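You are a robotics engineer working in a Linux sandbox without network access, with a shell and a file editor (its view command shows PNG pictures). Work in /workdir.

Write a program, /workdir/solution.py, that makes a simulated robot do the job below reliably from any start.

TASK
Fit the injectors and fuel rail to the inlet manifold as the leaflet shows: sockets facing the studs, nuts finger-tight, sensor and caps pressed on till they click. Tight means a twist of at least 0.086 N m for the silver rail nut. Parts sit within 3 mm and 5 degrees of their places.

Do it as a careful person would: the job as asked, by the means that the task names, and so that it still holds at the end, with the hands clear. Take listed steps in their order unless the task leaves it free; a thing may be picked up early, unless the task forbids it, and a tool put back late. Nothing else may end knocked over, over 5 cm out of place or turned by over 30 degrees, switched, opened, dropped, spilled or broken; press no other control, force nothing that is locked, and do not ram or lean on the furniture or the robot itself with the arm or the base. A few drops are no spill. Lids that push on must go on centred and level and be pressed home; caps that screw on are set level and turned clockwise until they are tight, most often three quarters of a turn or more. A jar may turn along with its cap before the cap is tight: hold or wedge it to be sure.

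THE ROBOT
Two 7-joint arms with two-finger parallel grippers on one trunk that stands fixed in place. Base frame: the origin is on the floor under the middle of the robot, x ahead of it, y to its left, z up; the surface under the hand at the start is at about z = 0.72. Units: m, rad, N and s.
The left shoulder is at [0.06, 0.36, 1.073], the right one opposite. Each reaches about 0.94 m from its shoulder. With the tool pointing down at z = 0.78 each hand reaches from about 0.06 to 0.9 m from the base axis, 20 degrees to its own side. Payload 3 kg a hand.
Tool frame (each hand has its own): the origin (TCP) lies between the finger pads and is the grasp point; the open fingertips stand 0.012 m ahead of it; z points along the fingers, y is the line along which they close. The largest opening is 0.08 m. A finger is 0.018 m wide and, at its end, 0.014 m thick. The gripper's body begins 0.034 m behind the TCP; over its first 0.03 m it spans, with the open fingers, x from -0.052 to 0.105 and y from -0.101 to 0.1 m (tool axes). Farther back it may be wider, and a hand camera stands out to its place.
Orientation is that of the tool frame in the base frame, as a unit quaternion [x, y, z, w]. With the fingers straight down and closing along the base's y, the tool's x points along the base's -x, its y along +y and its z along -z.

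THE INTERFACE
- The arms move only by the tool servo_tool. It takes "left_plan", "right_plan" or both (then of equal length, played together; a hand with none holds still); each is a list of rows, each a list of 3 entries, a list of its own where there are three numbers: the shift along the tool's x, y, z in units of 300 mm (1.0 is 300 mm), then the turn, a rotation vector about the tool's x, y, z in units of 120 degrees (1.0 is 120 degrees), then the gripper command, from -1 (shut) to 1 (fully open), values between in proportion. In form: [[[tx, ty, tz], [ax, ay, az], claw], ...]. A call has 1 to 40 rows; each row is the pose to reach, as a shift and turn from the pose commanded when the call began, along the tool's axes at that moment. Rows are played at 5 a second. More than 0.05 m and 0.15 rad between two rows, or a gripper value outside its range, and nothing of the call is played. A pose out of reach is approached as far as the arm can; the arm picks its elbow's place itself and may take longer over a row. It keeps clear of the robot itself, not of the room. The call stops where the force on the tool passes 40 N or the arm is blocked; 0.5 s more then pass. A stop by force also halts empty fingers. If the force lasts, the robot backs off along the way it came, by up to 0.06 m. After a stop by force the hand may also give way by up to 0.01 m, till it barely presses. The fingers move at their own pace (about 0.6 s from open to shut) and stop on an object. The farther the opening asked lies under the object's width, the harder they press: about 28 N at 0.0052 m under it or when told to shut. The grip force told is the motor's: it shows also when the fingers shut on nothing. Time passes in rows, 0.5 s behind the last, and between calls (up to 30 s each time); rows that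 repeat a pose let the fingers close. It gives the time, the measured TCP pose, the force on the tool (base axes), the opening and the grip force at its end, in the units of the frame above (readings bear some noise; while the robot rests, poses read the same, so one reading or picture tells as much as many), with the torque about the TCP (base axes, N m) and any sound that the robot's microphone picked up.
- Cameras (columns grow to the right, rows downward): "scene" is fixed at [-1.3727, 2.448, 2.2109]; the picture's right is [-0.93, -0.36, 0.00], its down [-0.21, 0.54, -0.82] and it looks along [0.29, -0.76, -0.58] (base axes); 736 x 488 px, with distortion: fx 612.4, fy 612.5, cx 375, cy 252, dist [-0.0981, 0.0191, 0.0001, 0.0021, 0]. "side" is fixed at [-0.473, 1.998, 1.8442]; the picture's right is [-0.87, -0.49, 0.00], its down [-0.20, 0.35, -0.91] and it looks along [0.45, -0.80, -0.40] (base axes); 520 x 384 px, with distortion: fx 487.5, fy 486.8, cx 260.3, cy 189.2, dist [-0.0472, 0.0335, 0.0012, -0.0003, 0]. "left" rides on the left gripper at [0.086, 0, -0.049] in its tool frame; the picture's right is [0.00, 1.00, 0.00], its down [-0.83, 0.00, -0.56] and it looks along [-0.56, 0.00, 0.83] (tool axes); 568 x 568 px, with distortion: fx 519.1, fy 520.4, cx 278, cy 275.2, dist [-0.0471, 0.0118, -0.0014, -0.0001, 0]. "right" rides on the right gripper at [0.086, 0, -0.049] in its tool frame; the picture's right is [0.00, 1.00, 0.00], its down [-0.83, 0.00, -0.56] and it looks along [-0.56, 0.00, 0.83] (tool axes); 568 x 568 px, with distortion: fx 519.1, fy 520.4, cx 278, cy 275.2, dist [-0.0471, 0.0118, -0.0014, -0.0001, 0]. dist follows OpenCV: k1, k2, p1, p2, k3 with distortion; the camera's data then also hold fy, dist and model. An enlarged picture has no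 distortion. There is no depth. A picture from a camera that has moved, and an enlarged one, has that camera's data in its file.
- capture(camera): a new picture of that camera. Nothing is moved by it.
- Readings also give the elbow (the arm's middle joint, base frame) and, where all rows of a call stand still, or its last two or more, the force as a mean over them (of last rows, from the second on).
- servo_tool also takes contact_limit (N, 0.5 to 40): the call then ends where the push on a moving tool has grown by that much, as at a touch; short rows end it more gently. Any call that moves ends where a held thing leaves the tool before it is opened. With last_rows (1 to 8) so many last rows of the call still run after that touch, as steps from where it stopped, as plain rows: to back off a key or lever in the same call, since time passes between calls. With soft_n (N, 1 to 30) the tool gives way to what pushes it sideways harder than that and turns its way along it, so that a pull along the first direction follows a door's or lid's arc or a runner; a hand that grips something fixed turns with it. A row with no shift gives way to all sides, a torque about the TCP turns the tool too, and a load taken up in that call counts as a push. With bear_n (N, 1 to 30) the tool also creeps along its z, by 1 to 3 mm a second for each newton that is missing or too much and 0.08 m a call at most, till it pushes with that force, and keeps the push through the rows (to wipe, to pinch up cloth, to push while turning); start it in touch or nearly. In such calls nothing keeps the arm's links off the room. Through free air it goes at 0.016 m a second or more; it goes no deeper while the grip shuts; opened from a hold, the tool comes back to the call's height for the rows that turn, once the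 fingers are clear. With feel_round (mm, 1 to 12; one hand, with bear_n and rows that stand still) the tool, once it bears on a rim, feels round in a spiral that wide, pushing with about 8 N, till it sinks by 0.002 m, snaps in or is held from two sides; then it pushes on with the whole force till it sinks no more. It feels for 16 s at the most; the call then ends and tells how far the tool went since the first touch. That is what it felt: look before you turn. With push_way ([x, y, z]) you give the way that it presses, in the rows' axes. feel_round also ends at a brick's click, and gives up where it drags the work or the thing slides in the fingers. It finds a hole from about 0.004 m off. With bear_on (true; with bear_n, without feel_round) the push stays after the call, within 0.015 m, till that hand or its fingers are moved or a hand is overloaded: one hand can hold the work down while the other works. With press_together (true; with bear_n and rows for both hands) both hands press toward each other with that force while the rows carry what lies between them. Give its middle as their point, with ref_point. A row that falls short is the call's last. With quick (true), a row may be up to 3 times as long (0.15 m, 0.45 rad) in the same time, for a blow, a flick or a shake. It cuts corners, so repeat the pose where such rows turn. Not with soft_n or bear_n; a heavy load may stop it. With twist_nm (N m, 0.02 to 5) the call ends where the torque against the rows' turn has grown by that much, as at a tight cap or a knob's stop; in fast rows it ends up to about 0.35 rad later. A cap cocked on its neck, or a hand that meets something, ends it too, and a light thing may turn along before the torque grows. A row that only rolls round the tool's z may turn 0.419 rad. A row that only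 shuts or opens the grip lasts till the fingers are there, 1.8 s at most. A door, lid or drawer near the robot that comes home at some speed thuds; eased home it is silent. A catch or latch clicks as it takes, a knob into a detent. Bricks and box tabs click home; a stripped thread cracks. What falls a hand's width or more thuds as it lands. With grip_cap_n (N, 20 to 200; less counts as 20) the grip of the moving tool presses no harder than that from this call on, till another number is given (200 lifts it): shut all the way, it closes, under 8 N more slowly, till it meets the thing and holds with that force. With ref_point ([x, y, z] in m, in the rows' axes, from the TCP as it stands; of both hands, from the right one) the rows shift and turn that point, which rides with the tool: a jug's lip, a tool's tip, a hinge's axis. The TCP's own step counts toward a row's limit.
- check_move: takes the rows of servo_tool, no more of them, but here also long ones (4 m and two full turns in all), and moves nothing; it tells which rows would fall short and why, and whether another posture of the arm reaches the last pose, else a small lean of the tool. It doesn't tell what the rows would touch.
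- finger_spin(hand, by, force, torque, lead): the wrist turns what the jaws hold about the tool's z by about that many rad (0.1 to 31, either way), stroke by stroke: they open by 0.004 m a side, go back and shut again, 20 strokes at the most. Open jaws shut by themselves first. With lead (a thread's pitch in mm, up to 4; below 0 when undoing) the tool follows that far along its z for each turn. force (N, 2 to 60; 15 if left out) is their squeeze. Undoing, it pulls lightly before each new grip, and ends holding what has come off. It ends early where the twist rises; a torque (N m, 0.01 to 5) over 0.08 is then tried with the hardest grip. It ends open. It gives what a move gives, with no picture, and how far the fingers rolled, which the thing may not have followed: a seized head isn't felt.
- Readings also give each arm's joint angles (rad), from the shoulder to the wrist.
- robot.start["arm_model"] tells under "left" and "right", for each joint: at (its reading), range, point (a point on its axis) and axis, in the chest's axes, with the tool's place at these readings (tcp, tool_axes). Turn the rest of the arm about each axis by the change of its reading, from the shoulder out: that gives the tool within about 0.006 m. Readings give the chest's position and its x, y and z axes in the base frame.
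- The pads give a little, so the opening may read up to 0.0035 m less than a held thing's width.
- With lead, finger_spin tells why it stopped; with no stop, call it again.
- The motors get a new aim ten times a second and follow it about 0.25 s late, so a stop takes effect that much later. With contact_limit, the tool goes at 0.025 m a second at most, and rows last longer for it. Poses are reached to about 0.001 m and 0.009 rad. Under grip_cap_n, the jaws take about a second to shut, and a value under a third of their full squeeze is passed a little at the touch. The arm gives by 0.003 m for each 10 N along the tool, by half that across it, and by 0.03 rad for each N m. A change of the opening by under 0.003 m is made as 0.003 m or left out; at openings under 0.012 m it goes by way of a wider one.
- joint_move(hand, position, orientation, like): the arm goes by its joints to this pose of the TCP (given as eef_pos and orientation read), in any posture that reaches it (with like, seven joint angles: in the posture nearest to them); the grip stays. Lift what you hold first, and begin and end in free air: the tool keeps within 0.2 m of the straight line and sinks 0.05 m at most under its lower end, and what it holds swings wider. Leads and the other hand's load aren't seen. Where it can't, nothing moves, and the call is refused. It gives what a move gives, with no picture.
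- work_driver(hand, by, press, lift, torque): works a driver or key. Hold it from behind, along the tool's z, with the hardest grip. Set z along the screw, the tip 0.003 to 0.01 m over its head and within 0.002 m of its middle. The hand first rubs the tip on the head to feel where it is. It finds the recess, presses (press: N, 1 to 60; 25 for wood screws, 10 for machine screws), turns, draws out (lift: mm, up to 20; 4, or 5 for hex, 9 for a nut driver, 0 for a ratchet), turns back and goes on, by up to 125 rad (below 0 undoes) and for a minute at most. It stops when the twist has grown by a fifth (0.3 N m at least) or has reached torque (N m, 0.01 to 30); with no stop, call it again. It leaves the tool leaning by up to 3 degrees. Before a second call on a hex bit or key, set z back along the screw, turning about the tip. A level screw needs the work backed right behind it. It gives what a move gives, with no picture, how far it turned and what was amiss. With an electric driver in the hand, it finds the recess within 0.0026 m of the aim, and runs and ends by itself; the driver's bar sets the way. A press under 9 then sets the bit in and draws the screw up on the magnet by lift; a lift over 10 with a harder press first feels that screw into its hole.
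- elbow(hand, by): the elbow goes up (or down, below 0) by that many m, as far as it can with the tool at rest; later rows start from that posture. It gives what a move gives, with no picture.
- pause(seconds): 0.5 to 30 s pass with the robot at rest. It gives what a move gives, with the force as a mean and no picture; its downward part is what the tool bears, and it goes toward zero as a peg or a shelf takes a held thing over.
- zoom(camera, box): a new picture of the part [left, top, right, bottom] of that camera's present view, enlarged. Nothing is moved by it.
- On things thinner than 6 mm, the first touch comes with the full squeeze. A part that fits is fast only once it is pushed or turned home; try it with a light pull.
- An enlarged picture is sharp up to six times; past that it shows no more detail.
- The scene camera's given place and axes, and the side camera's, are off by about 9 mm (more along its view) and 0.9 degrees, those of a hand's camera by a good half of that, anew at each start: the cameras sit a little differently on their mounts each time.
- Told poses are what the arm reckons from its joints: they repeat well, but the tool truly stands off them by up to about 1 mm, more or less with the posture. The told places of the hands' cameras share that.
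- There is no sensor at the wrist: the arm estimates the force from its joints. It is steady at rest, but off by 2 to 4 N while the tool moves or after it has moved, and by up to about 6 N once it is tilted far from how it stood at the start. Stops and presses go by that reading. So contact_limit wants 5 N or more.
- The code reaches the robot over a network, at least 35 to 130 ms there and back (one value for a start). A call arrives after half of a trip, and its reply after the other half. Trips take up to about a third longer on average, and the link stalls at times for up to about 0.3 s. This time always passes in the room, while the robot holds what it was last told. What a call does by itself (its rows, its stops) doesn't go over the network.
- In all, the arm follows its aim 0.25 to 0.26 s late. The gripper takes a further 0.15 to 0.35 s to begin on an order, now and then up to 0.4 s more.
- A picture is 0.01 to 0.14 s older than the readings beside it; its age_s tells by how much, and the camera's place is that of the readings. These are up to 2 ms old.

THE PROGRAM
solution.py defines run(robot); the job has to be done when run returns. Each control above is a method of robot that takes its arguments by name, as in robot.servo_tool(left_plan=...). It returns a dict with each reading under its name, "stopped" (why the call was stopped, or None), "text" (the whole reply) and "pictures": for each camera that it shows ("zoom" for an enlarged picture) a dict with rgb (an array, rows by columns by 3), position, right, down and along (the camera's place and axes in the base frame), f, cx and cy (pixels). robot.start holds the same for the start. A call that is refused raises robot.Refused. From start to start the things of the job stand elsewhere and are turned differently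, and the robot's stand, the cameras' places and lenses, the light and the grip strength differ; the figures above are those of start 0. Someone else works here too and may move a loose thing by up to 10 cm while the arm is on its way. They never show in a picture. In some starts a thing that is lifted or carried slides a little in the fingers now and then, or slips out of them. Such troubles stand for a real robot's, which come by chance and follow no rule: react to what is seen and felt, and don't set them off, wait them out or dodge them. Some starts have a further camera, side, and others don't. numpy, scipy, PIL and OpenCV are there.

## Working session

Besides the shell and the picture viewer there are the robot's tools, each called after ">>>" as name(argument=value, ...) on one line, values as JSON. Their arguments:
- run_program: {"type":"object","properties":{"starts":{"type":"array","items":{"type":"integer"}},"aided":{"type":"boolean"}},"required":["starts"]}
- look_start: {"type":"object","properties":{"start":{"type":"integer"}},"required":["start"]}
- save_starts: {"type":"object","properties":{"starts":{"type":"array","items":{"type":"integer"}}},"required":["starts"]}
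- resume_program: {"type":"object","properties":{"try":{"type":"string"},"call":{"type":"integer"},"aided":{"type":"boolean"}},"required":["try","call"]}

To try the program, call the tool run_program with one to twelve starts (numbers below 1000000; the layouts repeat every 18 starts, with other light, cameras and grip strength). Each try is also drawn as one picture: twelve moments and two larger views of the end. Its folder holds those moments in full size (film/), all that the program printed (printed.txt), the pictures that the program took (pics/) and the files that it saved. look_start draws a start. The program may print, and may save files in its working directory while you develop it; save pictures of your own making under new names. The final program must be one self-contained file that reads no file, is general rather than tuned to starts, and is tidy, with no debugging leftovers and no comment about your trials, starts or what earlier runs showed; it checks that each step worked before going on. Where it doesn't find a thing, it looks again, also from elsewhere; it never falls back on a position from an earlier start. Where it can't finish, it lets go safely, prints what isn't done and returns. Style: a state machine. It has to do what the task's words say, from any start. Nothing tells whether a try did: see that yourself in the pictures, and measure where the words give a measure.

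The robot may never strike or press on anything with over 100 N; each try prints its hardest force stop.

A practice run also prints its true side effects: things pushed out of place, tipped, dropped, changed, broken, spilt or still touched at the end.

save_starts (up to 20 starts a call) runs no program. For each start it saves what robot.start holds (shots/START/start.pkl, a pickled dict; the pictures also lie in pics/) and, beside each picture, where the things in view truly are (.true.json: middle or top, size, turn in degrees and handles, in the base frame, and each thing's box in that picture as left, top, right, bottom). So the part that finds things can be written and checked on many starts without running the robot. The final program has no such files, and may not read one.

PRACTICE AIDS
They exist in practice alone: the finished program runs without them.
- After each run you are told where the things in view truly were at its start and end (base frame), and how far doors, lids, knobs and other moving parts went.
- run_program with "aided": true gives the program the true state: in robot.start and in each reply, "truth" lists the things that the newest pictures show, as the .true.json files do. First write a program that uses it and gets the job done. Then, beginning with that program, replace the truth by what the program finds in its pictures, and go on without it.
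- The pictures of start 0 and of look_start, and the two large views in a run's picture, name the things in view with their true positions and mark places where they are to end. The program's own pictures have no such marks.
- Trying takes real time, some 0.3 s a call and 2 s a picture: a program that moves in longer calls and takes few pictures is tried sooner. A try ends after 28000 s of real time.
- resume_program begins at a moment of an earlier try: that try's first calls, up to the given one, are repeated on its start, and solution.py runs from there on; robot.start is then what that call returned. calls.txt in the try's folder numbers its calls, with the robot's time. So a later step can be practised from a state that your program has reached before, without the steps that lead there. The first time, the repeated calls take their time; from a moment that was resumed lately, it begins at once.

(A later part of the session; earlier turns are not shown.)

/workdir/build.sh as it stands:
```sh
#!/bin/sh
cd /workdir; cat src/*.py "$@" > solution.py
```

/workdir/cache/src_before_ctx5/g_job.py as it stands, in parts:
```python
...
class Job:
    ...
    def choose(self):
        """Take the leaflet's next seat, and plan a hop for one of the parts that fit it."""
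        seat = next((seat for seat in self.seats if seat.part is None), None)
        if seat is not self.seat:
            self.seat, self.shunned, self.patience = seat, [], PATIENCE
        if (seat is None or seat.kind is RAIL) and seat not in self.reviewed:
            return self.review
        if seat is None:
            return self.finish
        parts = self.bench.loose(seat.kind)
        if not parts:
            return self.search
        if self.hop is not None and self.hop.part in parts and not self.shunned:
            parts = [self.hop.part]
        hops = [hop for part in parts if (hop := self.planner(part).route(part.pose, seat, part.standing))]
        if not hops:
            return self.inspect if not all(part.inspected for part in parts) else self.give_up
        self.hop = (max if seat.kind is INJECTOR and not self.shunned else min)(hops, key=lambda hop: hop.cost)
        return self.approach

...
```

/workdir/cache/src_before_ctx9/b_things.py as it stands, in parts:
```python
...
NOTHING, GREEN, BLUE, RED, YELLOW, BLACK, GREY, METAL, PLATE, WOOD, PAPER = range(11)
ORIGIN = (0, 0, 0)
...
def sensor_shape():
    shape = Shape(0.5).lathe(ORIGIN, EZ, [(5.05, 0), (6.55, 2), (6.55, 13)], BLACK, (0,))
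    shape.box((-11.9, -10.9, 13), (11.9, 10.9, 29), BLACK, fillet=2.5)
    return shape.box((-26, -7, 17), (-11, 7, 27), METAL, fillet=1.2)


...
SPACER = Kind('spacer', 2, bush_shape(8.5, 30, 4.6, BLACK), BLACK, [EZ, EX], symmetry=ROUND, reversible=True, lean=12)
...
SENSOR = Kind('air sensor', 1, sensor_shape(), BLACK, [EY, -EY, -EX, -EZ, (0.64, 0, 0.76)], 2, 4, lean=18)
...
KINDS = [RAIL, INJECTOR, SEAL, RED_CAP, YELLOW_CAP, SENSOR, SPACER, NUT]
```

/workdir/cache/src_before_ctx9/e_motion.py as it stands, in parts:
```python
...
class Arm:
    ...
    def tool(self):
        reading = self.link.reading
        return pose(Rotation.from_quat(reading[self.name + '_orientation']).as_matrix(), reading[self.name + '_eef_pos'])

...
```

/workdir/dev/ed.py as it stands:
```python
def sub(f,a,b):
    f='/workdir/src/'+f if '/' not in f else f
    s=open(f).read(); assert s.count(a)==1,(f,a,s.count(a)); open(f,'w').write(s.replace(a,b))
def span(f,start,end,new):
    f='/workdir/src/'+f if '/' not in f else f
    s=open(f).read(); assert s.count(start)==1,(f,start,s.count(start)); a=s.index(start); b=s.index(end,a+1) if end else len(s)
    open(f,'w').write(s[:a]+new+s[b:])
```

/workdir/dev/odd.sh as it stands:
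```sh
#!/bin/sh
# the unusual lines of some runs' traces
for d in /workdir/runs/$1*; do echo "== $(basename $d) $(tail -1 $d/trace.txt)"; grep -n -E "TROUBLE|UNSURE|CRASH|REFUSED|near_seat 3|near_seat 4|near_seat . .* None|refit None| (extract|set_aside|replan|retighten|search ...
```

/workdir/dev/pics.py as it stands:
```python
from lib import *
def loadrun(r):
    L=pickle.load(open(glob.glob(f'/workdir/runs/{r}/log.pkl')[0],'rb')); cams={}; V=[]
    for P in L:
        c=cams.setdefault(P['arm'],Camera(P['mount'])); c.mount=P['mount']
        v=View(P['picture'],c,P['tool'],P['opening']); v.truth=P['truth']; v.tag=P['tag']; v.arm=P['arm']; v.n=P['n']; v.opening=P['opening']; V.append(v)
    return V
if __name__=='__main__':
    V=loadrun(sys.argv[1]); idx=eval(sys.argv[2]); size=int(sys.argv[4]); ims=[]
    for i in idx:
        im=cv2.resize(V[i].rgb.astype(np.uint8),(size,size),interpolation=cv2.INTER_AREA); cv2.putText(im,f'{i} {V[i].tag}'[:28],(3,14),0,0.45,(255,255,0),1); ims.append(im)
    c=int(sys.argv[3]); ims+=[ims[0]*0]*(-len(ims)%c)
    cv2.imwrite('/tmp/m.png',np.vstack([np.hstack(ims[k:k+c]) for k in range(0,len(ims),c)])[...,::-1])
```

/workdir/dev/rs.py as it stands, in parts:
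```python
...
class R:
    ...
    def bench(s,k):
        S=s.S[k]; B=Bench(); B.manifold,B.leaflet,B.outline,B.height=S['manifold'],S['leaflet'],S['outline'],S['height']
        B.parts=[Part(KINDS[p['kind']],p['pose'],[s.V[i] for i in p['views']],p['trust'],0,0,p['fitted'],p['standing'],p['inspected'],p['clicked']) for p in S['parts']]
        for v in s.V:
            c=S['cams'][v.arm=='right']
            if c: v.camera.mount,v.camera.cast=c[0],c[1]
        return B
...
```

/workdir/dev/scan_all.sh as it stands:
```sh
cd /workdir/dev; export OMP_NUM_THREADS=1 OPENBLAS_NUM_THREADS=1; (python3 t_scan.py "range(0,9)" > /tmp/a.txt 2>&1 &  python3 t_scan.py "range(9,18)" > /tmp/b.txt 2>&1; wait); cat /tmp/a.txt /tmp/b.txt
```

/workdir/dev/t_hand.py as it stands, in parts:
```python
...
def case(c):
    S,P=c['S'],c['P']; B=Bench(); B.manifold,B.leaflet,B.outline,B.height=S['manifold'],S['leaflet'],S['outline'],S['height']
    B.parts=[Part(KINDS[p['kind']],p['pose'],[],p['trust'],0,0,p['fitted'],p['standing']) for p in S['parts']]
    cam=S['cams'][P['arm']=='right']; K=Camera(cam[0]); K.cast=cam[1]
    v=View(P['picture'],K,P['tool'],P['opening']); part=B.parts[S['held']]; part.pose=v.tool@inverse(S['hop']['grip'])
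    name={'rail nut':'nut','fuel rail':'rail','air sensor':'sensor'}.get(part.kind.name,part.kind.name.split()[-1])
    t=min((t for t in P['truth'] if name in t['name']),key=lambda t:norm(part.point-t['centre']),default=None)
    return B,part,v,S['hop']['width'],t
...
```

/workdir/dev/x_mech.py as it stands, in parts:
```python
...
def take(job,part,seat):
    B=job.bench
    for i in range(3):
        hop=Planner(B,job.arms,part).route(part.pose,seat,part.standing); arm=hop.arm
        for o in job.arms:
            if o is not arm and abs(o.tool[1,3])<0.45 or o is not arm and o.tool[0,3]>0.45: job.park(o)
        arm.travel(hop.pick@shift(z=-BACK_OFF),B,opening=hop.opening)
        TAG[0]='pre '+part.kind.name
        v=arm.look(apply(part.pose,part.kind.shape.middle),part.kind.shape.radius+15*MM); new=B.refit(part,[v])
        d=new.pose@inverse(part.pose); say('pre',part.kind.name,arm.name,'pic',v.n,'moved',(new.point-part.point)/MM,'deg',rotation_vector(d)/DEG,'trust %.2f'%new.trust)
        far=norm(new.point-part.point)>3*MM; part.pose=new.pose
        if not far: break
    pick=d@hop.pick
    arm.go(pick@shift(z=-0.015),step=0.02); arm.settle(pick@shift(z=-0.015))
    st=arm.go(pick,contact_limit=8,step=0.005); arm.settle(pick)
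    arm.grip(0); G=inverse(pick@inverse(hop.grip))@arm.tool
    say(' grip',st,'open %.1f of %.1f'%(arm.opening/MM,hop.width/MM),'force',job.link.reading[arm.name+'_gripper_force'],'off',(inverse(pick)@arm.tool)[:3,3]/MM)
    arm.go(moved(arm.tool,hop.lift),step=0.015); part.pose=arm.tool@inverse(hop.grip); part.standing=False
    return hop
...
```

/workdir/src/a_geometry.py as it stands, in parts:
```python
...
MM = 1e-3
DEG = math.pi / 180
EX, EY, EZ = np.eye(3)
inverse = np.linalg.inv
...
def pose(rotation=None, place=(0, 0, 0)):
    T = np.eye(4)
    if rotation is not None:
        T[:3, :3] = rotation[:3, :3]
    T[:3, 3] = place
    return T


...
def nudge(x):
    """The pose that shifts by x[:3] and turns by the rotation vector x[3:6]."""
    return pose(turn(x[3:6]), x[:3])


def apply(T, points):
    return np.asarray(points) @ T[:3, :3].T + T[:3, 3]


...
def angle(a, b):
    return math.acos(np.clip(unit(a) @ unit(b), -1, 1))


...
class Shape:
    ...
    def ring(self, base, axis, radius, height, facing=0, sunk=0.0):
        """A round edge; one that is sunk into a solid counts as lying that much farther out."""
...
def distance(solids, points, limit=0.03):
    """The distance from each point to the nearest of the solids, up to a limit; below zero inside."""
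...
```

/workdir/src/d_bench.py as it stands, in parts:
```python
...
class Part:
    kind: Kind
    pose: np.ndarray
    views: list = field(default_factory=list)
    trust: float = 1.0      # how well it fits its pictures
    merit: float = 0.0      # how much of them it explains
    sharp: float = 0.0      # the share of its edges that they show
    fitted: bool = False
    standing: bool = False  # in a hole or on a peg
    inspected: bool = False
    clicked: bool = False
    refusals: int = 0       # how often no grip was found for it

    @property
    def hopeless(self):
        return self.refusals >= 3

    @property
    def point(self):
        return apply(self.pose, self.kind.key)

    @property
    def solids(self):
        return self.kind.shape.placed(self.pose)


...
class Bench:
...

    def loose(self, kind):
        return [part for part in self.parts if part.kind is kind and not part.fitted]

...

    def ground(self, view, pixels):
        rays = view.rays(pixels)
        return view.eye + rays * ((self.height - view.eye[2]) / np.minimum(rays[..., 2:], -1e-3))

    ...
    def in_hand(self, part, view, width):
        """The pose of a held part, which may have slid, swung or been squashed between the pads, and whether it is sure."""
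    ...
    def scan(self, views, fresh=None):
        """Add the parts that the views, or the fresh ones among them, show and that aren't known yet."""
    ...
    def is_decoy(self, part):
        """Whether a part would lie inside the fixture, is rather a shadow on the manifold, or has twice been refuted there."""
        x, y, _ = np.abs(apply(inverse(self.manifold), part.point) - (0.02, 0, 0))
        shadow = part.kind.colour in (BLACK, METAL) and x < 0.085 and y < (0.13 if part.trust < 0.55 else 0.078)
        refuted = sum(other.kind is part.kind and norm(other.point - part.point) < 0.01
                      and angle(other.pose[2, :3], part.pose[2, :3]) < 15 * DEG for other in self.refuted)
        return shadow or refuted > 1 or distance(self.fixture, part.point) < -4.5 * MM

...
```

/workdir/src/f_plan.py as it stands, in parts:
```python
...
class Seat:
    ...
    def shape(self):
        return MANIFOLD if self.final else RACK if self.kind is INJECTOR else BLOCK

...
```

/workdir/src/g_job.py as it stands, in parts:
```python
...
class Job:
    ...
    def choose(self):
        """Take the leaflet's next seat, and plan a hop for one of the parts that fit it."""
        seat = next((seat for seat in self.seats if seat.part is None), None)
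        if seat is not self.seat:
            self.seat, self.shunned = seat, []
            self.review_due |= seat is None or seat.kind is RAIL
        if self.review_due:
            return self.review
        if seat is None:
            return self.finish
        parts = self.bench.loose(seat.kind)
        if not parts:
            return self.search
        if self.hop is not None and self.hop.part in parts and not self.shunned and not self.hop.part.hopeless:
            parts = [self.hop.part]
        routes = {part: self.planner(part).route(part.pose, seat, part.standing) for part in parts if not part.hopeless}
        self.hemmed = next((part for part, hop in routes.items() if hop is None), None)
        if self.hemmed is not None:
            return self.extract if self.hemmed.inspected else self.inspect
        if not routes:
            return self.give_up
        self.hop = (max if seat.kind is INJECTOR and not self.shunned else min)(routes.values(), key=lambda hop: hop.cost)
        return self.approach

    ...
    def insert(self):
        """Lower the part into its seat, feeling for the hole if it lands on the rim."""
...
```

```bash
cd /workdir && cat > dev/t_sens.py <<'E'
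from t_hand import *
rng=np.random.default_rng(0); E=[]
for c in C:
    if KINDS[c['S']['parts'][c['S']['held']]['kind']] is not SENSOR: continue
    B,part,v,w,t=case(c)
    if t is None: continue
    G=part.pose
    for j in range(3):
        part.pose=G if j==0 else v.tool@nudge(rng.normal(size=6)*(1*MM,0,1.5*MM,0,3*DEG,0))@inverse(v.tool)@G
        T,sure=B.in_hand(part,v,w); e=(t['centre']-apply(T,part.kind.shape.middle))*1e3
        E.append([*e,abs(t['tilt']-angle(T[:3,2],EZ)/DEG),sure,t['tilt']<20])
E=np.array(E,float)
for name,m in (('upright',E[:,5]>0),('lying',E[:,5]==0)):
    print(name,m.sum(),'mean',E[m].mean(0)[:5],'std',E[m].std(0)[:4],'tilt err 90/max',np.percentile(E[m,3],[90,100]))
E
./py dev/t_sens.py; cat > /tmp/e.py <<'E'
import sys; sys.path.insert(0,'/workdir/dev')
from ed import *
sub('b_things.py',"""[(5.05, 0), (6.55, 2), (6.55, 13)], BLACK, (0,))
""","""[(5.05, 0), (6.55, 1.5), (6.55, 13)], BLACK, (0, 1))
    shape.ring(ORIGIN, EZ, 6.7, 5.25).ring(ORIGIN, EZ, 6.7, 6.95)
""")
E
python3 /tmp/e.py; ./py dev/t_sens.py
```

```text
upright 39 mean [ 0.35 -0.02  1.14  1.38  1.  ] std [0.96 0.7  1.01 1.46] tilt err 90/max [2.38 8.9 ]
lying 30 mean [-0.38 -1.48 -0.22  7.01  0.77] std [ 4.35  3.83  4.84 13.11] tilt err 90/max [23.75 49.8 ]
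upright 39 mean [ 0.29 -0.02  1.17  1.07  1.  ] std [0.78 0.69 0.97 0.8 ] tilt err 90/max [2.33 2.51]
lying 30 mean [-0.55 -1.69 -0.37  6.3   0.77] std [ 4.52  4.36  5.62 13.04] tilt err 90/max [23.42 49.8 ]
```

```bash
cd /workdir && ./build.sh dev/x_run.py && dev/odd.sh 028 | cut -c1-900
```

```text
== 028_start114 END t 1037.4 real 965
4: cpu 43.4|39: refit None|40:[19] t139 c71 p24 search|157: near_seat 3 spacer (array([ 1.1, 0.2, -0.1]), array([ 0.6, 1.4, -0.1]))|232: near_seat 3 rail nut (array([0.3, 0.4, 0.6]), array([-0.3, 0. , -1.6]))|
== 028_start115 END t 1095.1 real 962
4: cpu 48.7|25: TROUBLE the grip on the seal is wrong|43: refit None|44:[22] t169 c79 p25 search|
== 028_start116 END t 1031.3 real 923
4: cpu 51.6|81:[41] t260 c126 p33 replan|141: near_seat 3 spacer (array([-0. , 1. , -0.2]), array([ 0.2, 0.1, -0. ]))|224: near_seat 3 red cap (array([1.3, 0.5, 1.2]), array([0.1, 0.7, 0. ]))|
== 028_start117 END t 1240.6 real 1088
47:[24] t162 c82 p25 inspect|51:[26] t175 c86 p27 extract|83: TROUBLE stopped in row 22 (left hand): the held thing left the tool; the commanded pose is now the measured one|85:[43] t267 c123 p33 search|136: TROUBLE the injector has fallen back|157: TROUBLE the injector is caught|159:[79] t450 c212 p53 replan|163: TROUBLE stopped in row 9 (left hand): the held thing left the tool; the commanded pose is now the measured one|165:[82] t455 c215 p54 search|235: near_seat 3 spacer (array([-0.3, 0. , 0.7]), array([ 0.7, 0.7, -0.1]))|
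== 028_start118 END t 1261.4 real 1096
35: refit None|36:[18] t119 c69 p23 search|41: refit None|42:[21] t121 c71 p24 search|66: 96 servo_tool stopped in row 22 (left hand): the held thing left the tool; the commanded pose is now the measured one ['heard: thud']|67: TROUBLE stopped in row 22 (left hand): the held thing left the tool; the commanded pose is now the measured one|69:[34] t179 c98 p30 search|196: TROUBLE stopped in row 8 (right hand): the held thing left the tool; the commanded pose is now the measured one|198:[100] t477 c250 p62 search|235: TROUBLE stopped in row 6 (right hand): the held thing left the tool; the commanded pose is now the measured one|237:[117] t551 c305 p89 search|283: 371 servo_tool stopped in row 20 (right hand): the held thing left the tool; the commanded pose is now the measured one ['heard: thud']|284: TROUBLE stopped in row 20 (right hand): the held thing left the tool; the commanded pose i
== 028_start119 END t 1200.0 real 1127
4: cpu 63.3|48:[24] t158 c82 p25 inspect|51:[26] t168 c86 p27 extract|59: TROUBLE the injector is caught|64:[32] t199 c97 p28 inspect|68:[34] t212 c101 p30 extract|76: UNSURE|110: refit None|111:[55] t317 c145 p38 search|189: near_seat 3 spacer (array([0.9, 0.6, 0.1]), array([0.2, 0.1, 0. ]))|
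== 028_start120 END t 1173.9 real 1043
11: TROUBLE the grip on the seal is wrong|45:[23] t154 c80 p27 extract|305:[151] t1061 c388 p91 replan|314: TROUBLE the air sensor does not go in|316:[155] t1077 c396 p92 replan|325: TROUBLE the air sensor does not go in|327:[159] t1092 c404 p93 replan|358: near_seat 3 air sensor (array([ 0.2, -0.3, 0.5]), array([-3.6, 0.4, -0.6]))|
== 028_start121 END t 1015.7 real 913
```

>>> run_program(starts=[122,123,124,126,127,128,129,130])

```text
start 122: the program ran to its end; ended at 1493 s after 591 calls; force stops 0; side effects: none; picture: runs/029_start122/film.png
truly, at the start (base frame, m): injector seal middle [0.449, 0.33, 0.726], turned 163.0 degrees; fuel injector middle [0.667, 0.285, 0.728], turned -84.0 degrees; injector seal middle [0.683, 0.583, 0.726], turned 42.0 degrees; fuel injector middle [0.493, 0.261, 0.728], turned 82.0 degrees; injector seal middle [0.885, 0.451, 0.726], turned -50.0 degrees; fuel injector middle [0.487, 0.095, 0.728], turned 40.0 degrees; rail spacer middle [0.634, -0.091, 0.735], turned -41.0 degrees; rail spacer middle [0.765, 0.056, 0.735], turned -114.0 degrees; fuel rail middle [0.755, -0.198, 0.74], turned 108.0 degrees; silver rail nut middle [0.521, -0.325, 0.725], turned -66.0 degrees; silver rail nut middle [0.66, -0.329, 0.725], turned 151.0 degrees; air sensor middle [0.807, 0.552, 0.731], turned -34.0 degrees; yellow vacuum cap middle [0.422, 0.102, 0.728], turned -16.0 degrees; red valve cap middle [0.459, 0.609, 0.728], turned -70.0 degrees
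truly, at the end (base frame, m): injector seal middle [0.628, 0.13, 0.782], turned 141.0 degrees; fuel injector middle [0.621, 0.053, 0.804], turned -90.0 degrees; injector seal middle [0.628, 0.053, 0.782], turned -43.0 degrees; fuel injector middle [0.621, 0.13, 0.804], turned -90.0 degrees; injector seal middle [0.628, 0.208, 0.782], turned -156.0 degrees; fuel injector middle [0.621, 0.209, 0.804], turned -90.0 degrees; rail spacer middle [0.587, 0.092, 0.843], turned -37.0 degrees; rail spacer middle [0.588, 0.169, 0.843], turned -111.0 degrees; fuel rail middle [0.608, 0.141, 0.854], turned -90.0 degrees; silver rail nut middle [0.588, 0.169, 0.868], turned -44.0 degrees; silver rail nut middle [0.588, 0.091, 0.868], turned 135.0 degrees; air sensor middle [0.696, 0.19, 0.802], turned -89.0 degrees; yellow vacuum cap middle [0.703, 0.07, 0.801], turned -21.0 degrees; red valve cap middle [0.628, 0.042, 0.871], turned -83.0 degrees
Trouble in carry: stopped in row 16 (right hand): the held thing left the tool; the commanded pose is now the measured one
Trouble in carry: stopped in row 10 (left hand): the held thing left the tool; the commanded pose is now the measured one
The job is done.

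start 123: the program ran to its end; ended at 1126 s after 416 calls; force stops 0; side effects: none; picture: runs/029_start123/film.png
truly, at the start (base frame, m): injector seal middle [0.702, 0.323, 0.726], turned 0.0 degrees; fuel injector middle [0.551, 0.327, 0.728], turned -66.0 degrees; injector seal middle [0.473, -0.096, 0.726], turned -70.0 degrees; fuel injector middle [0.818, 0.282, 0.728], turned -65.0 degrees; injector seal middle [0.607, 0.008, 0.726], turned -32.0 degrees; fuel injector middle [0.791, -0.089, 0.728], turned -85.0 degrees; rail spacer middle [0.516, -0.235, 0.735], turned -117.0 degrees; rail spacer middle [0.497, -0.414, 0.735], turned 129.0 degrees; fuel rail middle [0.699, -0.521, 0.74], turned -179.0 degrees; silver rail nut middle [0.583, -0.373, 0.725], turned -111.0 degrees; silver rail nut middle [0.694, -0.387, 0.725], turned 68.0 degrees; air sensor middle [0.755, 0.165, 0.731], turned -10.0 degrees; yellow vacuum cap middle [0.64, -0.395, 0.728], turned -173.0 degrees; red valve cap middle [0.578, 0.049, 0.728], turned 167.0 degrees
truly, at the end (base frame, m): injector seal middle [0.628, -0.092, 0.782], turned 9.0 degrees; fuel injector middle [0.621, -0.17, 0.804], turned -90.0 degrees; injector seal middle [0.628, -0.248, 0.782], turned -97.0 degrees; fuel injector middle [0.621, -0.092, 0.804], turned -90.0 degrees; injector seal middle [0.628, -0.17, 0.782], turned -15.0 degrees; fuel injector middle [0.622, -0.248, 0.804], turned -90.0 degrees; rail spacer middle [0.588, -0.131, 0.843], turned -114.0 degrees; rail spacer middle [0.588, -0.208, 0.843], turned 137.0 degrees; fuel rail middle [0.609, -0.158, 0.854], turned -90.0 degrees; silver rail nut middle [0.588, -0.209, 0.868], turned -120.0 degrees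; air sensor middle [0.696, -0.11, 0.802], turned -90.0 degrees; yellow vacuum cap middle [0.703, -0.23, 0.801], turned 117.0 degrees; red valve cap middle [0.628, -0.257, 0.871], turned 146.0 degrees
The job is done.

start 124: the program ran to its end; ended at 1016 s after 380 calls; force stops 0; side effects: none; picture: runs/029_start124/film.png
truly, at the start (base frame, m): fuel injector middle [0.681, 0.604, 0.728], turned -1.0 degrees; injector seal middle [0.791, 0.428, 0.726], turned 145.0 degrees; fuel injector middle [0.553, 0.412, 0.728], turned 96.0 degrees; injector seal middle [0.584, 0.357, 0.726], turned -157.0 degrees; fuel injector middle [0.557, 0.51, 0.728], turned 59.0 degrees; rail spacer middle [0.383, 0.026, 0.735], turned 137.0 degrees; rail spacer middle [0.67, -0.359, 0.735], turned -120.0 degrees; fuel rail middle [0.719, -0.213, 0.74], turned -97.0 degrees; air sensor middle [0.754, 0.49, 0.731], turned -136.0 degrees; leaflet middle [0.882, 0.176, 0.853], turned -88.0 degrees
truly, at the end (base frame, m): fuel injector middle [0.622, 0.158, 0.804], turned -90.0 degrees; injector seal middle [0.628, 0.158, 0.782], turned 79.0 degrees; fuel injector middle [0.621, 0.08, 0.804], turned -90.0 degrees; injector seal middle [0.628, 0.08, 0.782], turned -156.0 degrees; fuel injector middle [0.621, 0.002, 0.804], turned -90.0 degrees; rail spacer middle [0.588, 0.041, 0.843], turned 132.0 degrees; rail spacer middle [0.588, 0.119, 0.843], turned -100.0 degrees; fuel rail middle [0.608, 0.091, 0.854], turned -90.0 degrees; air sensor middle [0.696, 0.14, 0.802], turned -90.0 degrees
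The job is done.

start 126: the program ran to its end; ended at 1353 s after 532 calls; force stops 0; side effects: none; picture: runs/029_start126/film.png
truly, at the start (base frame, m): fuel injector middle [0.542, 0.215, 0.728], turned -161.0 degrees; injector seal middle [0.613, 0.562, 0.726], turned 165.0 degrees; fuel injector middle [0.663, 0.281, 0.728], turned 92.0 degrees; injector seal middle [0.423, 0.3, 0.726], turned 91.0 degrees; fuel injector middle [0.475, 0.226, 0.728], turned 131.0 degrees; rail spacer middle [0.522, -0.167, 0.735], turned 5.0 degrees; rail spacer middle [0.481, -0.231, 0.735], turned -103.0 degrees; fuel rail middle [0.627, -0.32, 0.74], turned -6.0 degrees; silver rail nut middle [0.601, -0.237, 0.725], turned -116.0 degrees; silver rail nut middle [0.809, -0.075, 0.725], turned 62.0 degrees; air sensor middle [0.768, 0.495, 0.731], turned 157.0 degrees; yellow vacuum cap middle [0.651, -0.141, 0.728], turned -18.0 degrees; red valve cap middle [0.782, 0.241, 0.728], turned -90.0 degrees
truly, at the end (base frame, m): fuel injector middle [0.621, 0.13, 0.804], turned -90.0 degrees; fuel injector middle [0.621, 0.052, 0.804], turned -89.0 degrees; fuel injector middle [0.621, 0.208, 0.804], turned -90.0 degrees; rail spacer middle [0.588, 0.169, 0.843], turned -106.0 degrees; fuel rail middle [0.608, 0.142, 0.854], turned -90.0 degrees; air sensor middle [0.696, 0.19, 0.802], turned -90.0 degrees; red valve cap middle [0.628, 0.043, 0.871], turned -108.0 degrees
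Trouble in carry: stopped in row 8 (left hand): the held thing left the tool; the commanded pose is now the measured one
Trouble in carry: stopped in row 9 (right hand): the held thing left the tool; the commanded pose is now the measured one
Trouble in carry: stopped in row 14 (left hand): the held thing left the tool; the commanded pose is now the measured one
The seal has not stayed in its place
The job is done.

start 127: the program ran to its end; ended at 537 s after 224 calls; force stops 0; side effects: none; picture: runs/029_start127/film.png
truly, at the start (base frame, m): injector seal middle [0.734, 0.302, 0.726], turned 134.0 degrees; fuel injector middle [0.478, 0.269, 0.728], turned -31.0 degrees; injector seal middle [0.769, 0.23, 0.726], turned 174.0 degrees; fuel injector middle [0.732, 0.143, 0.728], turned 41.0 degrees; injector seal middle [0.441, 0.184, 0.726], turned -57.0 degrees; fuel injector middle [0.409, 0.107, 0.728], turned -75.0 degrees; rail spacer middle [0.54, -0.415, 0.735], turned -35.0 degrees; rail spacer middle [0.49, 0.057, 0.735], turned -137.0 degrees; fuel rail middle [0.673, -0.227, 0.74], turned 131.0 degrees; silver rail nut middle [0.537, -0.35, 0.725], turned 153.0 degrees; silver rail nut middle [0.475, -0.169, 0.725], turned -27.0 degrees; air sensor middle [0.397, 0.343, 0.731], turned 21.0 degrees; yellow vacuum cap middle [0.609, -0.431, 0.728], turned -168.0 degrees; red valve cap middle [0.531, 0.186, 0.728], turned -86.0 degrees
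truly, at the end (base frame, m): injector seal middle [0.578, -0.098, 0.782], turned 108.0 degrees; fuel injector middle [0.572, -0.02, 0.804], turned -90.0 degrees; injector seal middle [0.578, 0.059, 0.782], turned 77.0 degrees; fuel injector middle [0.572, -0.098, 0.804], turned -90.0 degrees; injector seal middle [0.578, -0.019, 0.782], turned -63.0 degrees; fuel injector middle [0.571, 0.058, 0.804], turned -90.0 degrees; rail spacer middle [0.54, -0.415, 0.735], turned -35.0 degrees; rail spacer middle [0.539, -0.059, 0.843], turned -150.0 degrees; fuel rail middle [0.673, -0.227, 0.74], turned 131.0 degrees; silver rail nut middle [0.537, -0.35, 0.725], turned 153.0 degrees; silver rail nut middle [0.475, -0.169, 0.725], turned -27.0 degrees; air sensor middle [0.397, 0.343, 0.731], turned 21.0 degrees; yellow vacuum cap middle [0.609, -0.431, 0.728], turned -168.0 degrees; red valve cap middle [0.531, 0.186, 0.728], turned -86.0 degrees
No grip reaches one spacer
No grip reaches one spacer
No grip reaches one spacer
Not done: 1 x spacer, 1 x fuel rail, 2 x rail nut, 1 x red cap, 1 x yellow cap, 1 x air sensor

start 128: the program ran to its end; ended at 1023 s after 390 calls; force stops 0; side effects: none; picture: runs/029_start128/film.png
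truly, at the start (base frame, m): fuel injector middle [0.78, 0.467, 0.728], turned 173.0 degrees; injector seal middle [0.86, 0.291, 0.726], turned 86.0 degrees; fuel injector middle [0.553, 0.274, 0.728], turned -58.0 degrees; injector seal middle [0.822, 0.401, 0.726], turned 149.0 degrees; fuel injector middle [0.545, 0.17, 0.728], turned -33.0 degrees; rail spacer middle [0.562, 0.067, 0.735], turned 128.0 degrees; fuel rail middle [0.779, -0.155, 0.74], turned -106.0 degrees; silver rail nut middle [0.751, -0.434, 0.725], turned -61.0 degrees; air sensor middle [0.614, 0.426, 0.731], turned 134.0 degrees; yellow vacuum cap middle [0.668, -0.284, 0.728], turned -54.0 degrees; red valve cap middle [0.657, 0.399, 0.728], turned 62.0 degrees
truly, at the end (base frame, m): fuel injector middle [0.671, 0.002, 0.804], turned -90.0 degrees; injector seal middle [0.677, 0.159, 0.782], turned -6.0 degrees; fuel injector middle [0.671, 0.08, 0.804], turned -90.0 degrees; injector seal middle [0.678, 0.002, 0.782], turned 81.0 degrees; fuel injector middle [0.671, 0.158, 0.804], turned -90.0 degrees; rail spacer middle [0.639, 0.119, 0.843], turned 113.0 degrees; fuel rail middle [0.658, 0.092, 0.854], turned -90.0 degrees; air sensor middle [0.746, 0.14, 0.802], turned -90.0 degrees; red valve cap middle [0.678, -0.008, 0.871], turned 54.0 degrees
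The job is done.

start 129: the program ran to its end; ended at 1093 s after 420 calls; force stops 0; side effects: none; picture: runs/029_start129/film.png
truly, at the start (base frame, m): injector seal middle [0.474, 0.424, 0.726], turned 42.0 degrees; fuel injector middle [0.451, 0.308, 0.728], turned -15.0 degrees; injector seal middle [0.674, 0.313, 0.726], turned 12.0 degrees; fuel injector middle [0.732, 0.321, 0.728], turned 33.0 degrees; injector seal middle [0.712, 0.42, 0.726], turned -113.0 degrees; fuel injector middle [0.465, 0.197, 0.728], turned -164.0 degrees; rail spacer middle [0.576, -0.161, 0.735], turned 30.0 degrees; rail spacer middle [0.724, 0.168, 0.735], turned -23.0 degrees; fuel rail middle [0.741, -0.119, 0.74], turned 94.0 degrees; silver rail nut middle [0.666, -0.195, 0.725], turned -78.0 degrees; silver rail nut middle [0.664, -0.093, 0.725], turned 61.0 degrees; air sensor middle [0.543, 0.278, 0.731], turned 17.0 degrees; yellow vacuum cap middle [0.579, -0.279, 0.728], turned -20.0 degrees; red valve cap middle [0.736, 0.542, 0.728], turned -22.0 degrees
truly, at the end (base frame, m): injector seal middle [0.578, 0.158, 0.782], turned -19.0 degrees; fuel injector middle [0.571, 0.158, 0.804], turned -90.0 degrees; injector seal middle [0.578, 0.002, 0.782], turned -37.0 degrees; fuel injector middle [0.571, 0.08, 0.804], turned -90.0 degrees; injector seal middle [0.578, 0.08, 0.782], turned -106.0 degrees; fuel injector middle [0.571, 0.002, 0.804], turned -90.0 degrees; rail spacer middle [0.538, 0.042, 0.843], turned 48.0 degrees; rail spacer middle [0.538, 0.119, 0.843], turned -33.0 degrees; fuel rail middle [0.559, 0.091, 0.854], turned -90.0 degrees; air sensor middle [0.646, 0.14, 0.802], turned -90.0 degrees; yellow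 vacuum cap middle [0.653, 0.02, 0.801], turned -40.0 degrees; red valve cap middle [0.579, -0.008, 0.871], turned -46.0 degrees
The job is done.

start 130: the program ran to its end; ended at 1152 s after 432 calls; force stops 0; side effects: none; picture: runs/029_start130/film.png
truly, at the start (base frame, m): injector seal middle [0.503, 0.64, 0.726], turned -172.0 degrees; fuel injector middle [0.361, 0.405, 0.728], turned -176.0 degrees; injector seal middle [0.504, 0.547, 0.726], turned -74.0 degrees; fuel injector middle [0.588, 0.335, 0.728], turned -90.0 degrees; injector seal middle [0.73, 0.463, 0.726], turned -143.0 degrees; fuel injector middle [0.435, 0.199, 0.728], turned 2.0 degrees; rail spacer middle [0.668, 0.016, 0.735], turned -82.0 degrees; rail spacer middle [0.473, -0.002, 0.735], turned 48.0 degrees; fuel rail middle [0.724, -0.177, 0.74], turned 75.0 degrees; silver rail nut middle [0.566, -0.085, 0.725], turned 177.0 degrees; silver rail nut middle [0.508, -0.166, 0.725], turned -168.0 degrees; air sensor middle [0.369, 0.288, 0.731], turned 157.0 degrees; yellow vacuum cap middle [0.608, -0.294, 0.728], turned -26.0 degrees; red valve cap middle [0.444, 0.543, 0.728], turned -14.0 degrees
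truly, at the end (base frame, m): injector seal middle [0.578, 0.258, 0.782], turned -157.0 degrees; fuel injector middle [0.571, 0.102, 0.804], turned -90.0 degrees; injector seal middle [0.578, 0.18, 0.782], turned -71.0 degrees; fuel injector middle [0.571, 0.18, 0.804], turned -90.0 degrees; injector seal middle [0.578, 0.102, 0.782], turned 121.0 degrees; fuel injector middle [0.571, 0.258, 0.804], turned -90.0 degrees; rail spacer middle [0.538, 0.22, 0.843], turned -69.0 degrees; rail spacer middle [0.538, 0.142, 0.843], turned 35.0 degrees; fuel rail middle [0.558, 0.191, 0.854], turned -90.0 degrees; air sensor middle [0.646, 0.24, 0.802], turned -90.0 degrees; red valve cap middle [0.578, 0.092, 0.871], turned -17.0 degrees
Trouble in carry: stopped in row 5 (right hand): the held thing left the tool; the commanded pose is now the measured one
The job is done.
```

```bash
cd /workdir; head -5 runs/029_start127/trace.txt; n=$(grep -n "spacer at" runs/029_start127/trace.txt | head -1 | cut -d: -f1); tail -n +$((n-8)) runs/029_start127/trace.txt | cut -c1-150 | head -70; cat > /tmp/a.py <<'E'
from rs import *
r=R('029_start127')
for k in (2,len(r.S)-1):
    B=r.bench(k)
    for p in B.parts:
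        if p.kind in (SPACER,SENSOR): print(k,p.kind.name,p.point.round(3),np.round(apply(inverse(B.manifold),p.point)*1e3),'up',p.pose[2,:3].round(1),'trust %.2f'%p.trust,p.fitted,[r.V.index(v) for v in p.views])
E
./py /tmp/a.py
```

```text
[0] t0 c0 p0 survey
[1] t24 c18 p8 calibrate
     missing {}
     cpu 81.8
[2] t58 c37 p16 choose
     cpu 13.7
[76] t458 c202 p46 choose
[77] t458 c202 p46 inspect
     refit (array([0., 0., 0.]), '0 deg', 'sharp 0.88')
[78] t481 c206 p48 choose
[79] t481 c206 p48 extract
     cpu 13.5
[80] t481 c206 p48 choose
     l spacer at [-88  77  15] -> SEAT c1.4 th0 pick0 tip14 w17+14
[81] t481 c206 p48 approach
     refit (array([ 0.3, -0.2,  0.1]), '17 deg', 'sharp 0.76')
     l spacer at [-88  77  15] -> SEAT c1.5 th0 pick0 tip14 w17+14
[82] t507 c209 p49 pick
[83] t516 c214 p49 carry
     slide [-0.2 -0.2  0.7] [ 0.  -0.1  0.1] drift [0.5 0.2 0.7] open 15.5
[84] t519 c216 p50 insert
     left -0.5
[85] t525 c218 p50 release
[86] t529 c221 p50 check
     near_seat 1 spacer (array([ 0.9,  0.2, -0.4]), array([-0.1, -0.1, -0. ]))
[87] t529 c222 p51 choose
[88] t529 c222 p51 give_up
END t 536.8 real 674
2 spacer [ 0.57 -0.1   0.73] [ -4. -85.  14.] up [-0.8  0.3  0.6] trust 0.55 False [15, 11, 14]
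2 air sensor [0.39 0.34 0.73] [-190.  361.   11.] up [ 0. -1. -0.] trust 0.58 False [3, 0]
2 spacer [0.49 0.06 0.73] [-88.  77.  15.] up [ 0. -0.  1.] trust 0.71 False [14, 10, 12]
89 spacer [ 0.57 -0.1   0.73] [ -4. -85.  14.] up [-0.8  0.3  0.6] trust 0.55 False [15, 11, 14]
89 air sensor [0.39 0.34 0.73] [-190.  361.   11.] up [ 0. -1. -0.] trust 0.58 False [3, 0]
89 spacer [ 0.54 -0.06  0.84] [-40. -39. 124.] up [ 0. -0.  1.] trust 0.71 True []
```

```bash
cd /workdir && cat > /tmp/e.py <<'E'
import sys; sys.path.insert(0,'/workdir/dev')
from ed import *
span('d_bench.py',"    def loose(self, kind):","    def ground(",'''    def counted(self, kind):
        """The parts of a kind but for those that no grip reaches, which may not be real."""
        return [part for part in self.parts if part.kind is kind and part.refusals < 3]

    def loose(self, kind):
        return [part for part in self.counted(kind) if not part.fitted]

    def missing(self, kind):
        return kind.count - len(self.counted(kind))

''')
sub('d_bench.py',"""
    @property
    def hopeless(self):
        return self.refusals >= 3
""","")
sub('d_bench.py',"""        shadow = part.kind.colour in (BLACK, METAL) and x < 0.085 and y < (0.13 if part.trust < 0.55 else 0.078)
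""","""        buried = (distance(self.fixture, apply(part.pose, part.kind.shape.skin)) < -2 * MM).mean() > 0.15
        shadow = part.kind.colour in (BLACK, METAL) and (buried or x < 0.085 and y < (0.13 if part.trust < 0.55 else 0.078))
""")
sub('g_job.py'," and not self.shunned and not self.hop.part.hopeless:"," and not self.shunned:")
sub('g_job.py',"for part in parts if not part.hopeless}","for part in parts}")
sub('g_job.py',"""        if not routes:
            return self.give_up
""","")
E
python3 /tmp/e.py; grep -n hopeless src/*; cat > /tmp/a.py <<'E'
from rs import *
r=R('029_start127'); B=r.bench(2)
for p in B.parts: print(p.kind.name,'buried %.2f'%(distance(B.fixture,apply(p.pose,p.kind.shape.skin))<-2*MM).mean(),B.is_decoy(p))
B.parts=[]; t=time.time(); B.scan(r.V[:16]); print(time.time()-t)
for p in B.parts: print(p.kind.name,p.point.round(3),'trust %.2f'%p.trust)
E
./py /tmp/a.py | tr '\n' '|'; echo; for s in 122 126; do echo == $s; grep -A14 TROUBLE runs/029_start$s/trace.txt | cut -c1-130 | grep -v -E "put_down|release$|refit \(|slide|pick$"; done
```

```text
injector buried 0.00 False|injector buried 0.00 False|injector buried 0.00 False|fuel rail buried 0.00 False|yellow cap buried 0.00 False|seal buried 0.00 False|seal buried 0.00 False|seal buried 0.00 False|red cap buried 0.00 False|spacer buried 0.50 True|air sensor buried 0.00 False|spacer buried 0.00 False|rail nut buried 0.00 False|rail nut buried 0.00 False|74.84116005897522|injector [0.4  0.1  0.73] trust 0.40|injector [0.48 0.26 0.73] trust 0.39|injector [0.74 0.14 0.73] trust 0.44|fuel rail [ 0.65 -0.23  0.74] trust 0.60|yellow cap [ 0.61 -0.43  0.73] trust 0.88|seal [0.73 0.3  0.72] trust 0.73|seal [0.77 0.23 0.72] trust 0.70|seal [0.44 0.18 0.72] trust 0.61|red cap [0.53 0.19 0.73] trust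 0.62|air sensor [0.39 0.34 0.73] trust 0.58|spacer [0.49 0.06 0.73] trust 0.71|spacer [ 0.54 -0.41  0.73] trust 0.54|rail nut [ 0.54 -0.35  0.72] trust 0.80|rail nut [ 0.25 -0.23  0.73] trust 0.76|
== 122
    TROUBLE stopped in row 16 (right hand): the held thing left the tool; the commanded pose is now the measured one
[117] t755 c303 p72 recover
[118] t757 c305 p73 search
     missing {}
[119] t757 c305 p73 choose
[120] t757 c305 p73 review
     near_seat 2 rail nut (array([ 0.3,  0.2, -0.5]), array([  0.1,  -0.1, -14.5]))
[121] t770 c312 p77 choose
[122] t770 c312 p77 inspect
[123] t780 c316 p79 choose
[124] t780 c316 p79 extract
     r rail nut at [-133   26    8] -> spot[ 0.54 -0.12] c21.5 th90 pick9 tip1 w16+14
     cpu 41.8
[125] t780 c316 p79 approach
--
    TROUBLE stopped in row 10 (left hand): the held thing left the tool; the commanded pose is now the measured one
[223] t1367 c517 p114 recover
[224] t1370 c519 p115 search
     missing {}
[225] t1370 c519 p115 choose
[226] t1370 c519 p115 review
     near_seat 2 rail nut (array([ 0.5,  0.3, -0.6]), array([  0.4,   0. , -14.9]))
     near_seat 2 rail nut (array([ 0.2, -0.1,  0.2]), array([  0.5,   0.1, -14.6]))
     near_seat 2 red cap (array([0.3, 0.1, 0.4]), array([0. , 0.6, 0. ]))
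     near_seat 2 yellow cap (array([0.5, 0.1, 0.6]), array([ 0.2, -0.4,  0. ]))
[227] t1379 c531 p125 choose
     l air sensor at [-23 315   8] -> spot[0.51 0.47] c17.9 th135 pick45 tip21 w38+8
[228] t1379 c531 p125 approach
     refit None
[229] t1389 c533 p126 search
== 126
    TROUBLE stopped in row 8 (left hand): the held thing left the tool; the commanded pose is now the measured one
[13] t136 c62 p20 recover
[14] t139 c64 p21 search
     missing {}
[15] t139 c64 p21 choose
[16] t139 c64 p21 review
     near_seat 2 seal (array([-0.4,  0.6, -0.4]), array([ 0.1,  0.4, -0. ]))
[17] t146 c70 p25 choose
     r seal at [-205  170    6] -> SEAT c4.7 th0 pick0 tip7 w19+14
     cpu 5.7
[18] t146 c70 p25 approach
     r seal at [-204  171    7] -> SEAT c4.6 th0 pick0 tip7 w19+14
[20] t170 c78 p26 carry
--
    TROUBLE stopped in row 9 (right hand): the held thing left the tool; the commanded pose is now the measured one
[21] t173 c79 p26 recover
[22] t176 c81 p27 search
     missing {}
[23] t176 c81 p27 choose
[24] t176 c81 p27 review
     near_seat 2 seal (array([-0.5,  0.5,  0.3]), array([0. , 0.5, 0. ]))
[25] t189 c88 p31 choose
     cpu 6.4
[26] t189 c88 p31 inspect
[27] t204 c92 p33 choose
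     cpu 6.2
[28] t204 c92 p33 extract
     l seal at [-85 -26  10] -> spot[0.42 0.  ] c1.0 th52 pick45 tip0 w22+14
--
    TROUBLE stopped in row 14 (left hand): the held thing left the tool; the commanded pose is now the measured one
[64] t403 c177 p48 recover
[65] t406 c179 p49 search
     missing {}
[66] t406 c179 p49 choose
[67] t406 c179 p49 review
     near_seat 2 seal (array([-0. ,  0.8, -1.3]), array([ 0., -0., -0.]))
     near_seat 2 seal (array([ 0.1,  0.5, -1.1]), array([ 0. , -0.3, -0. ]))
     near_seat 2 seal (array([0.1, 0.2, 1.5]), array([-12. ,   3.4,  68.4]))
     near_seat 4 seal (array([-0. ,  0. ,  1.8]), array([-6.8, -3. ,  0.5]))
[68] t424 c193 p59 choose
     l seal at [ 1 79 63] -> SEAT c4.2 th0 pick7 tip7 w19+14
[69] t424 c193 p59 approach
     l seal at [ 0 78 65] -> SEAT c4.0 th0 pick12 tip7 w19+14
```

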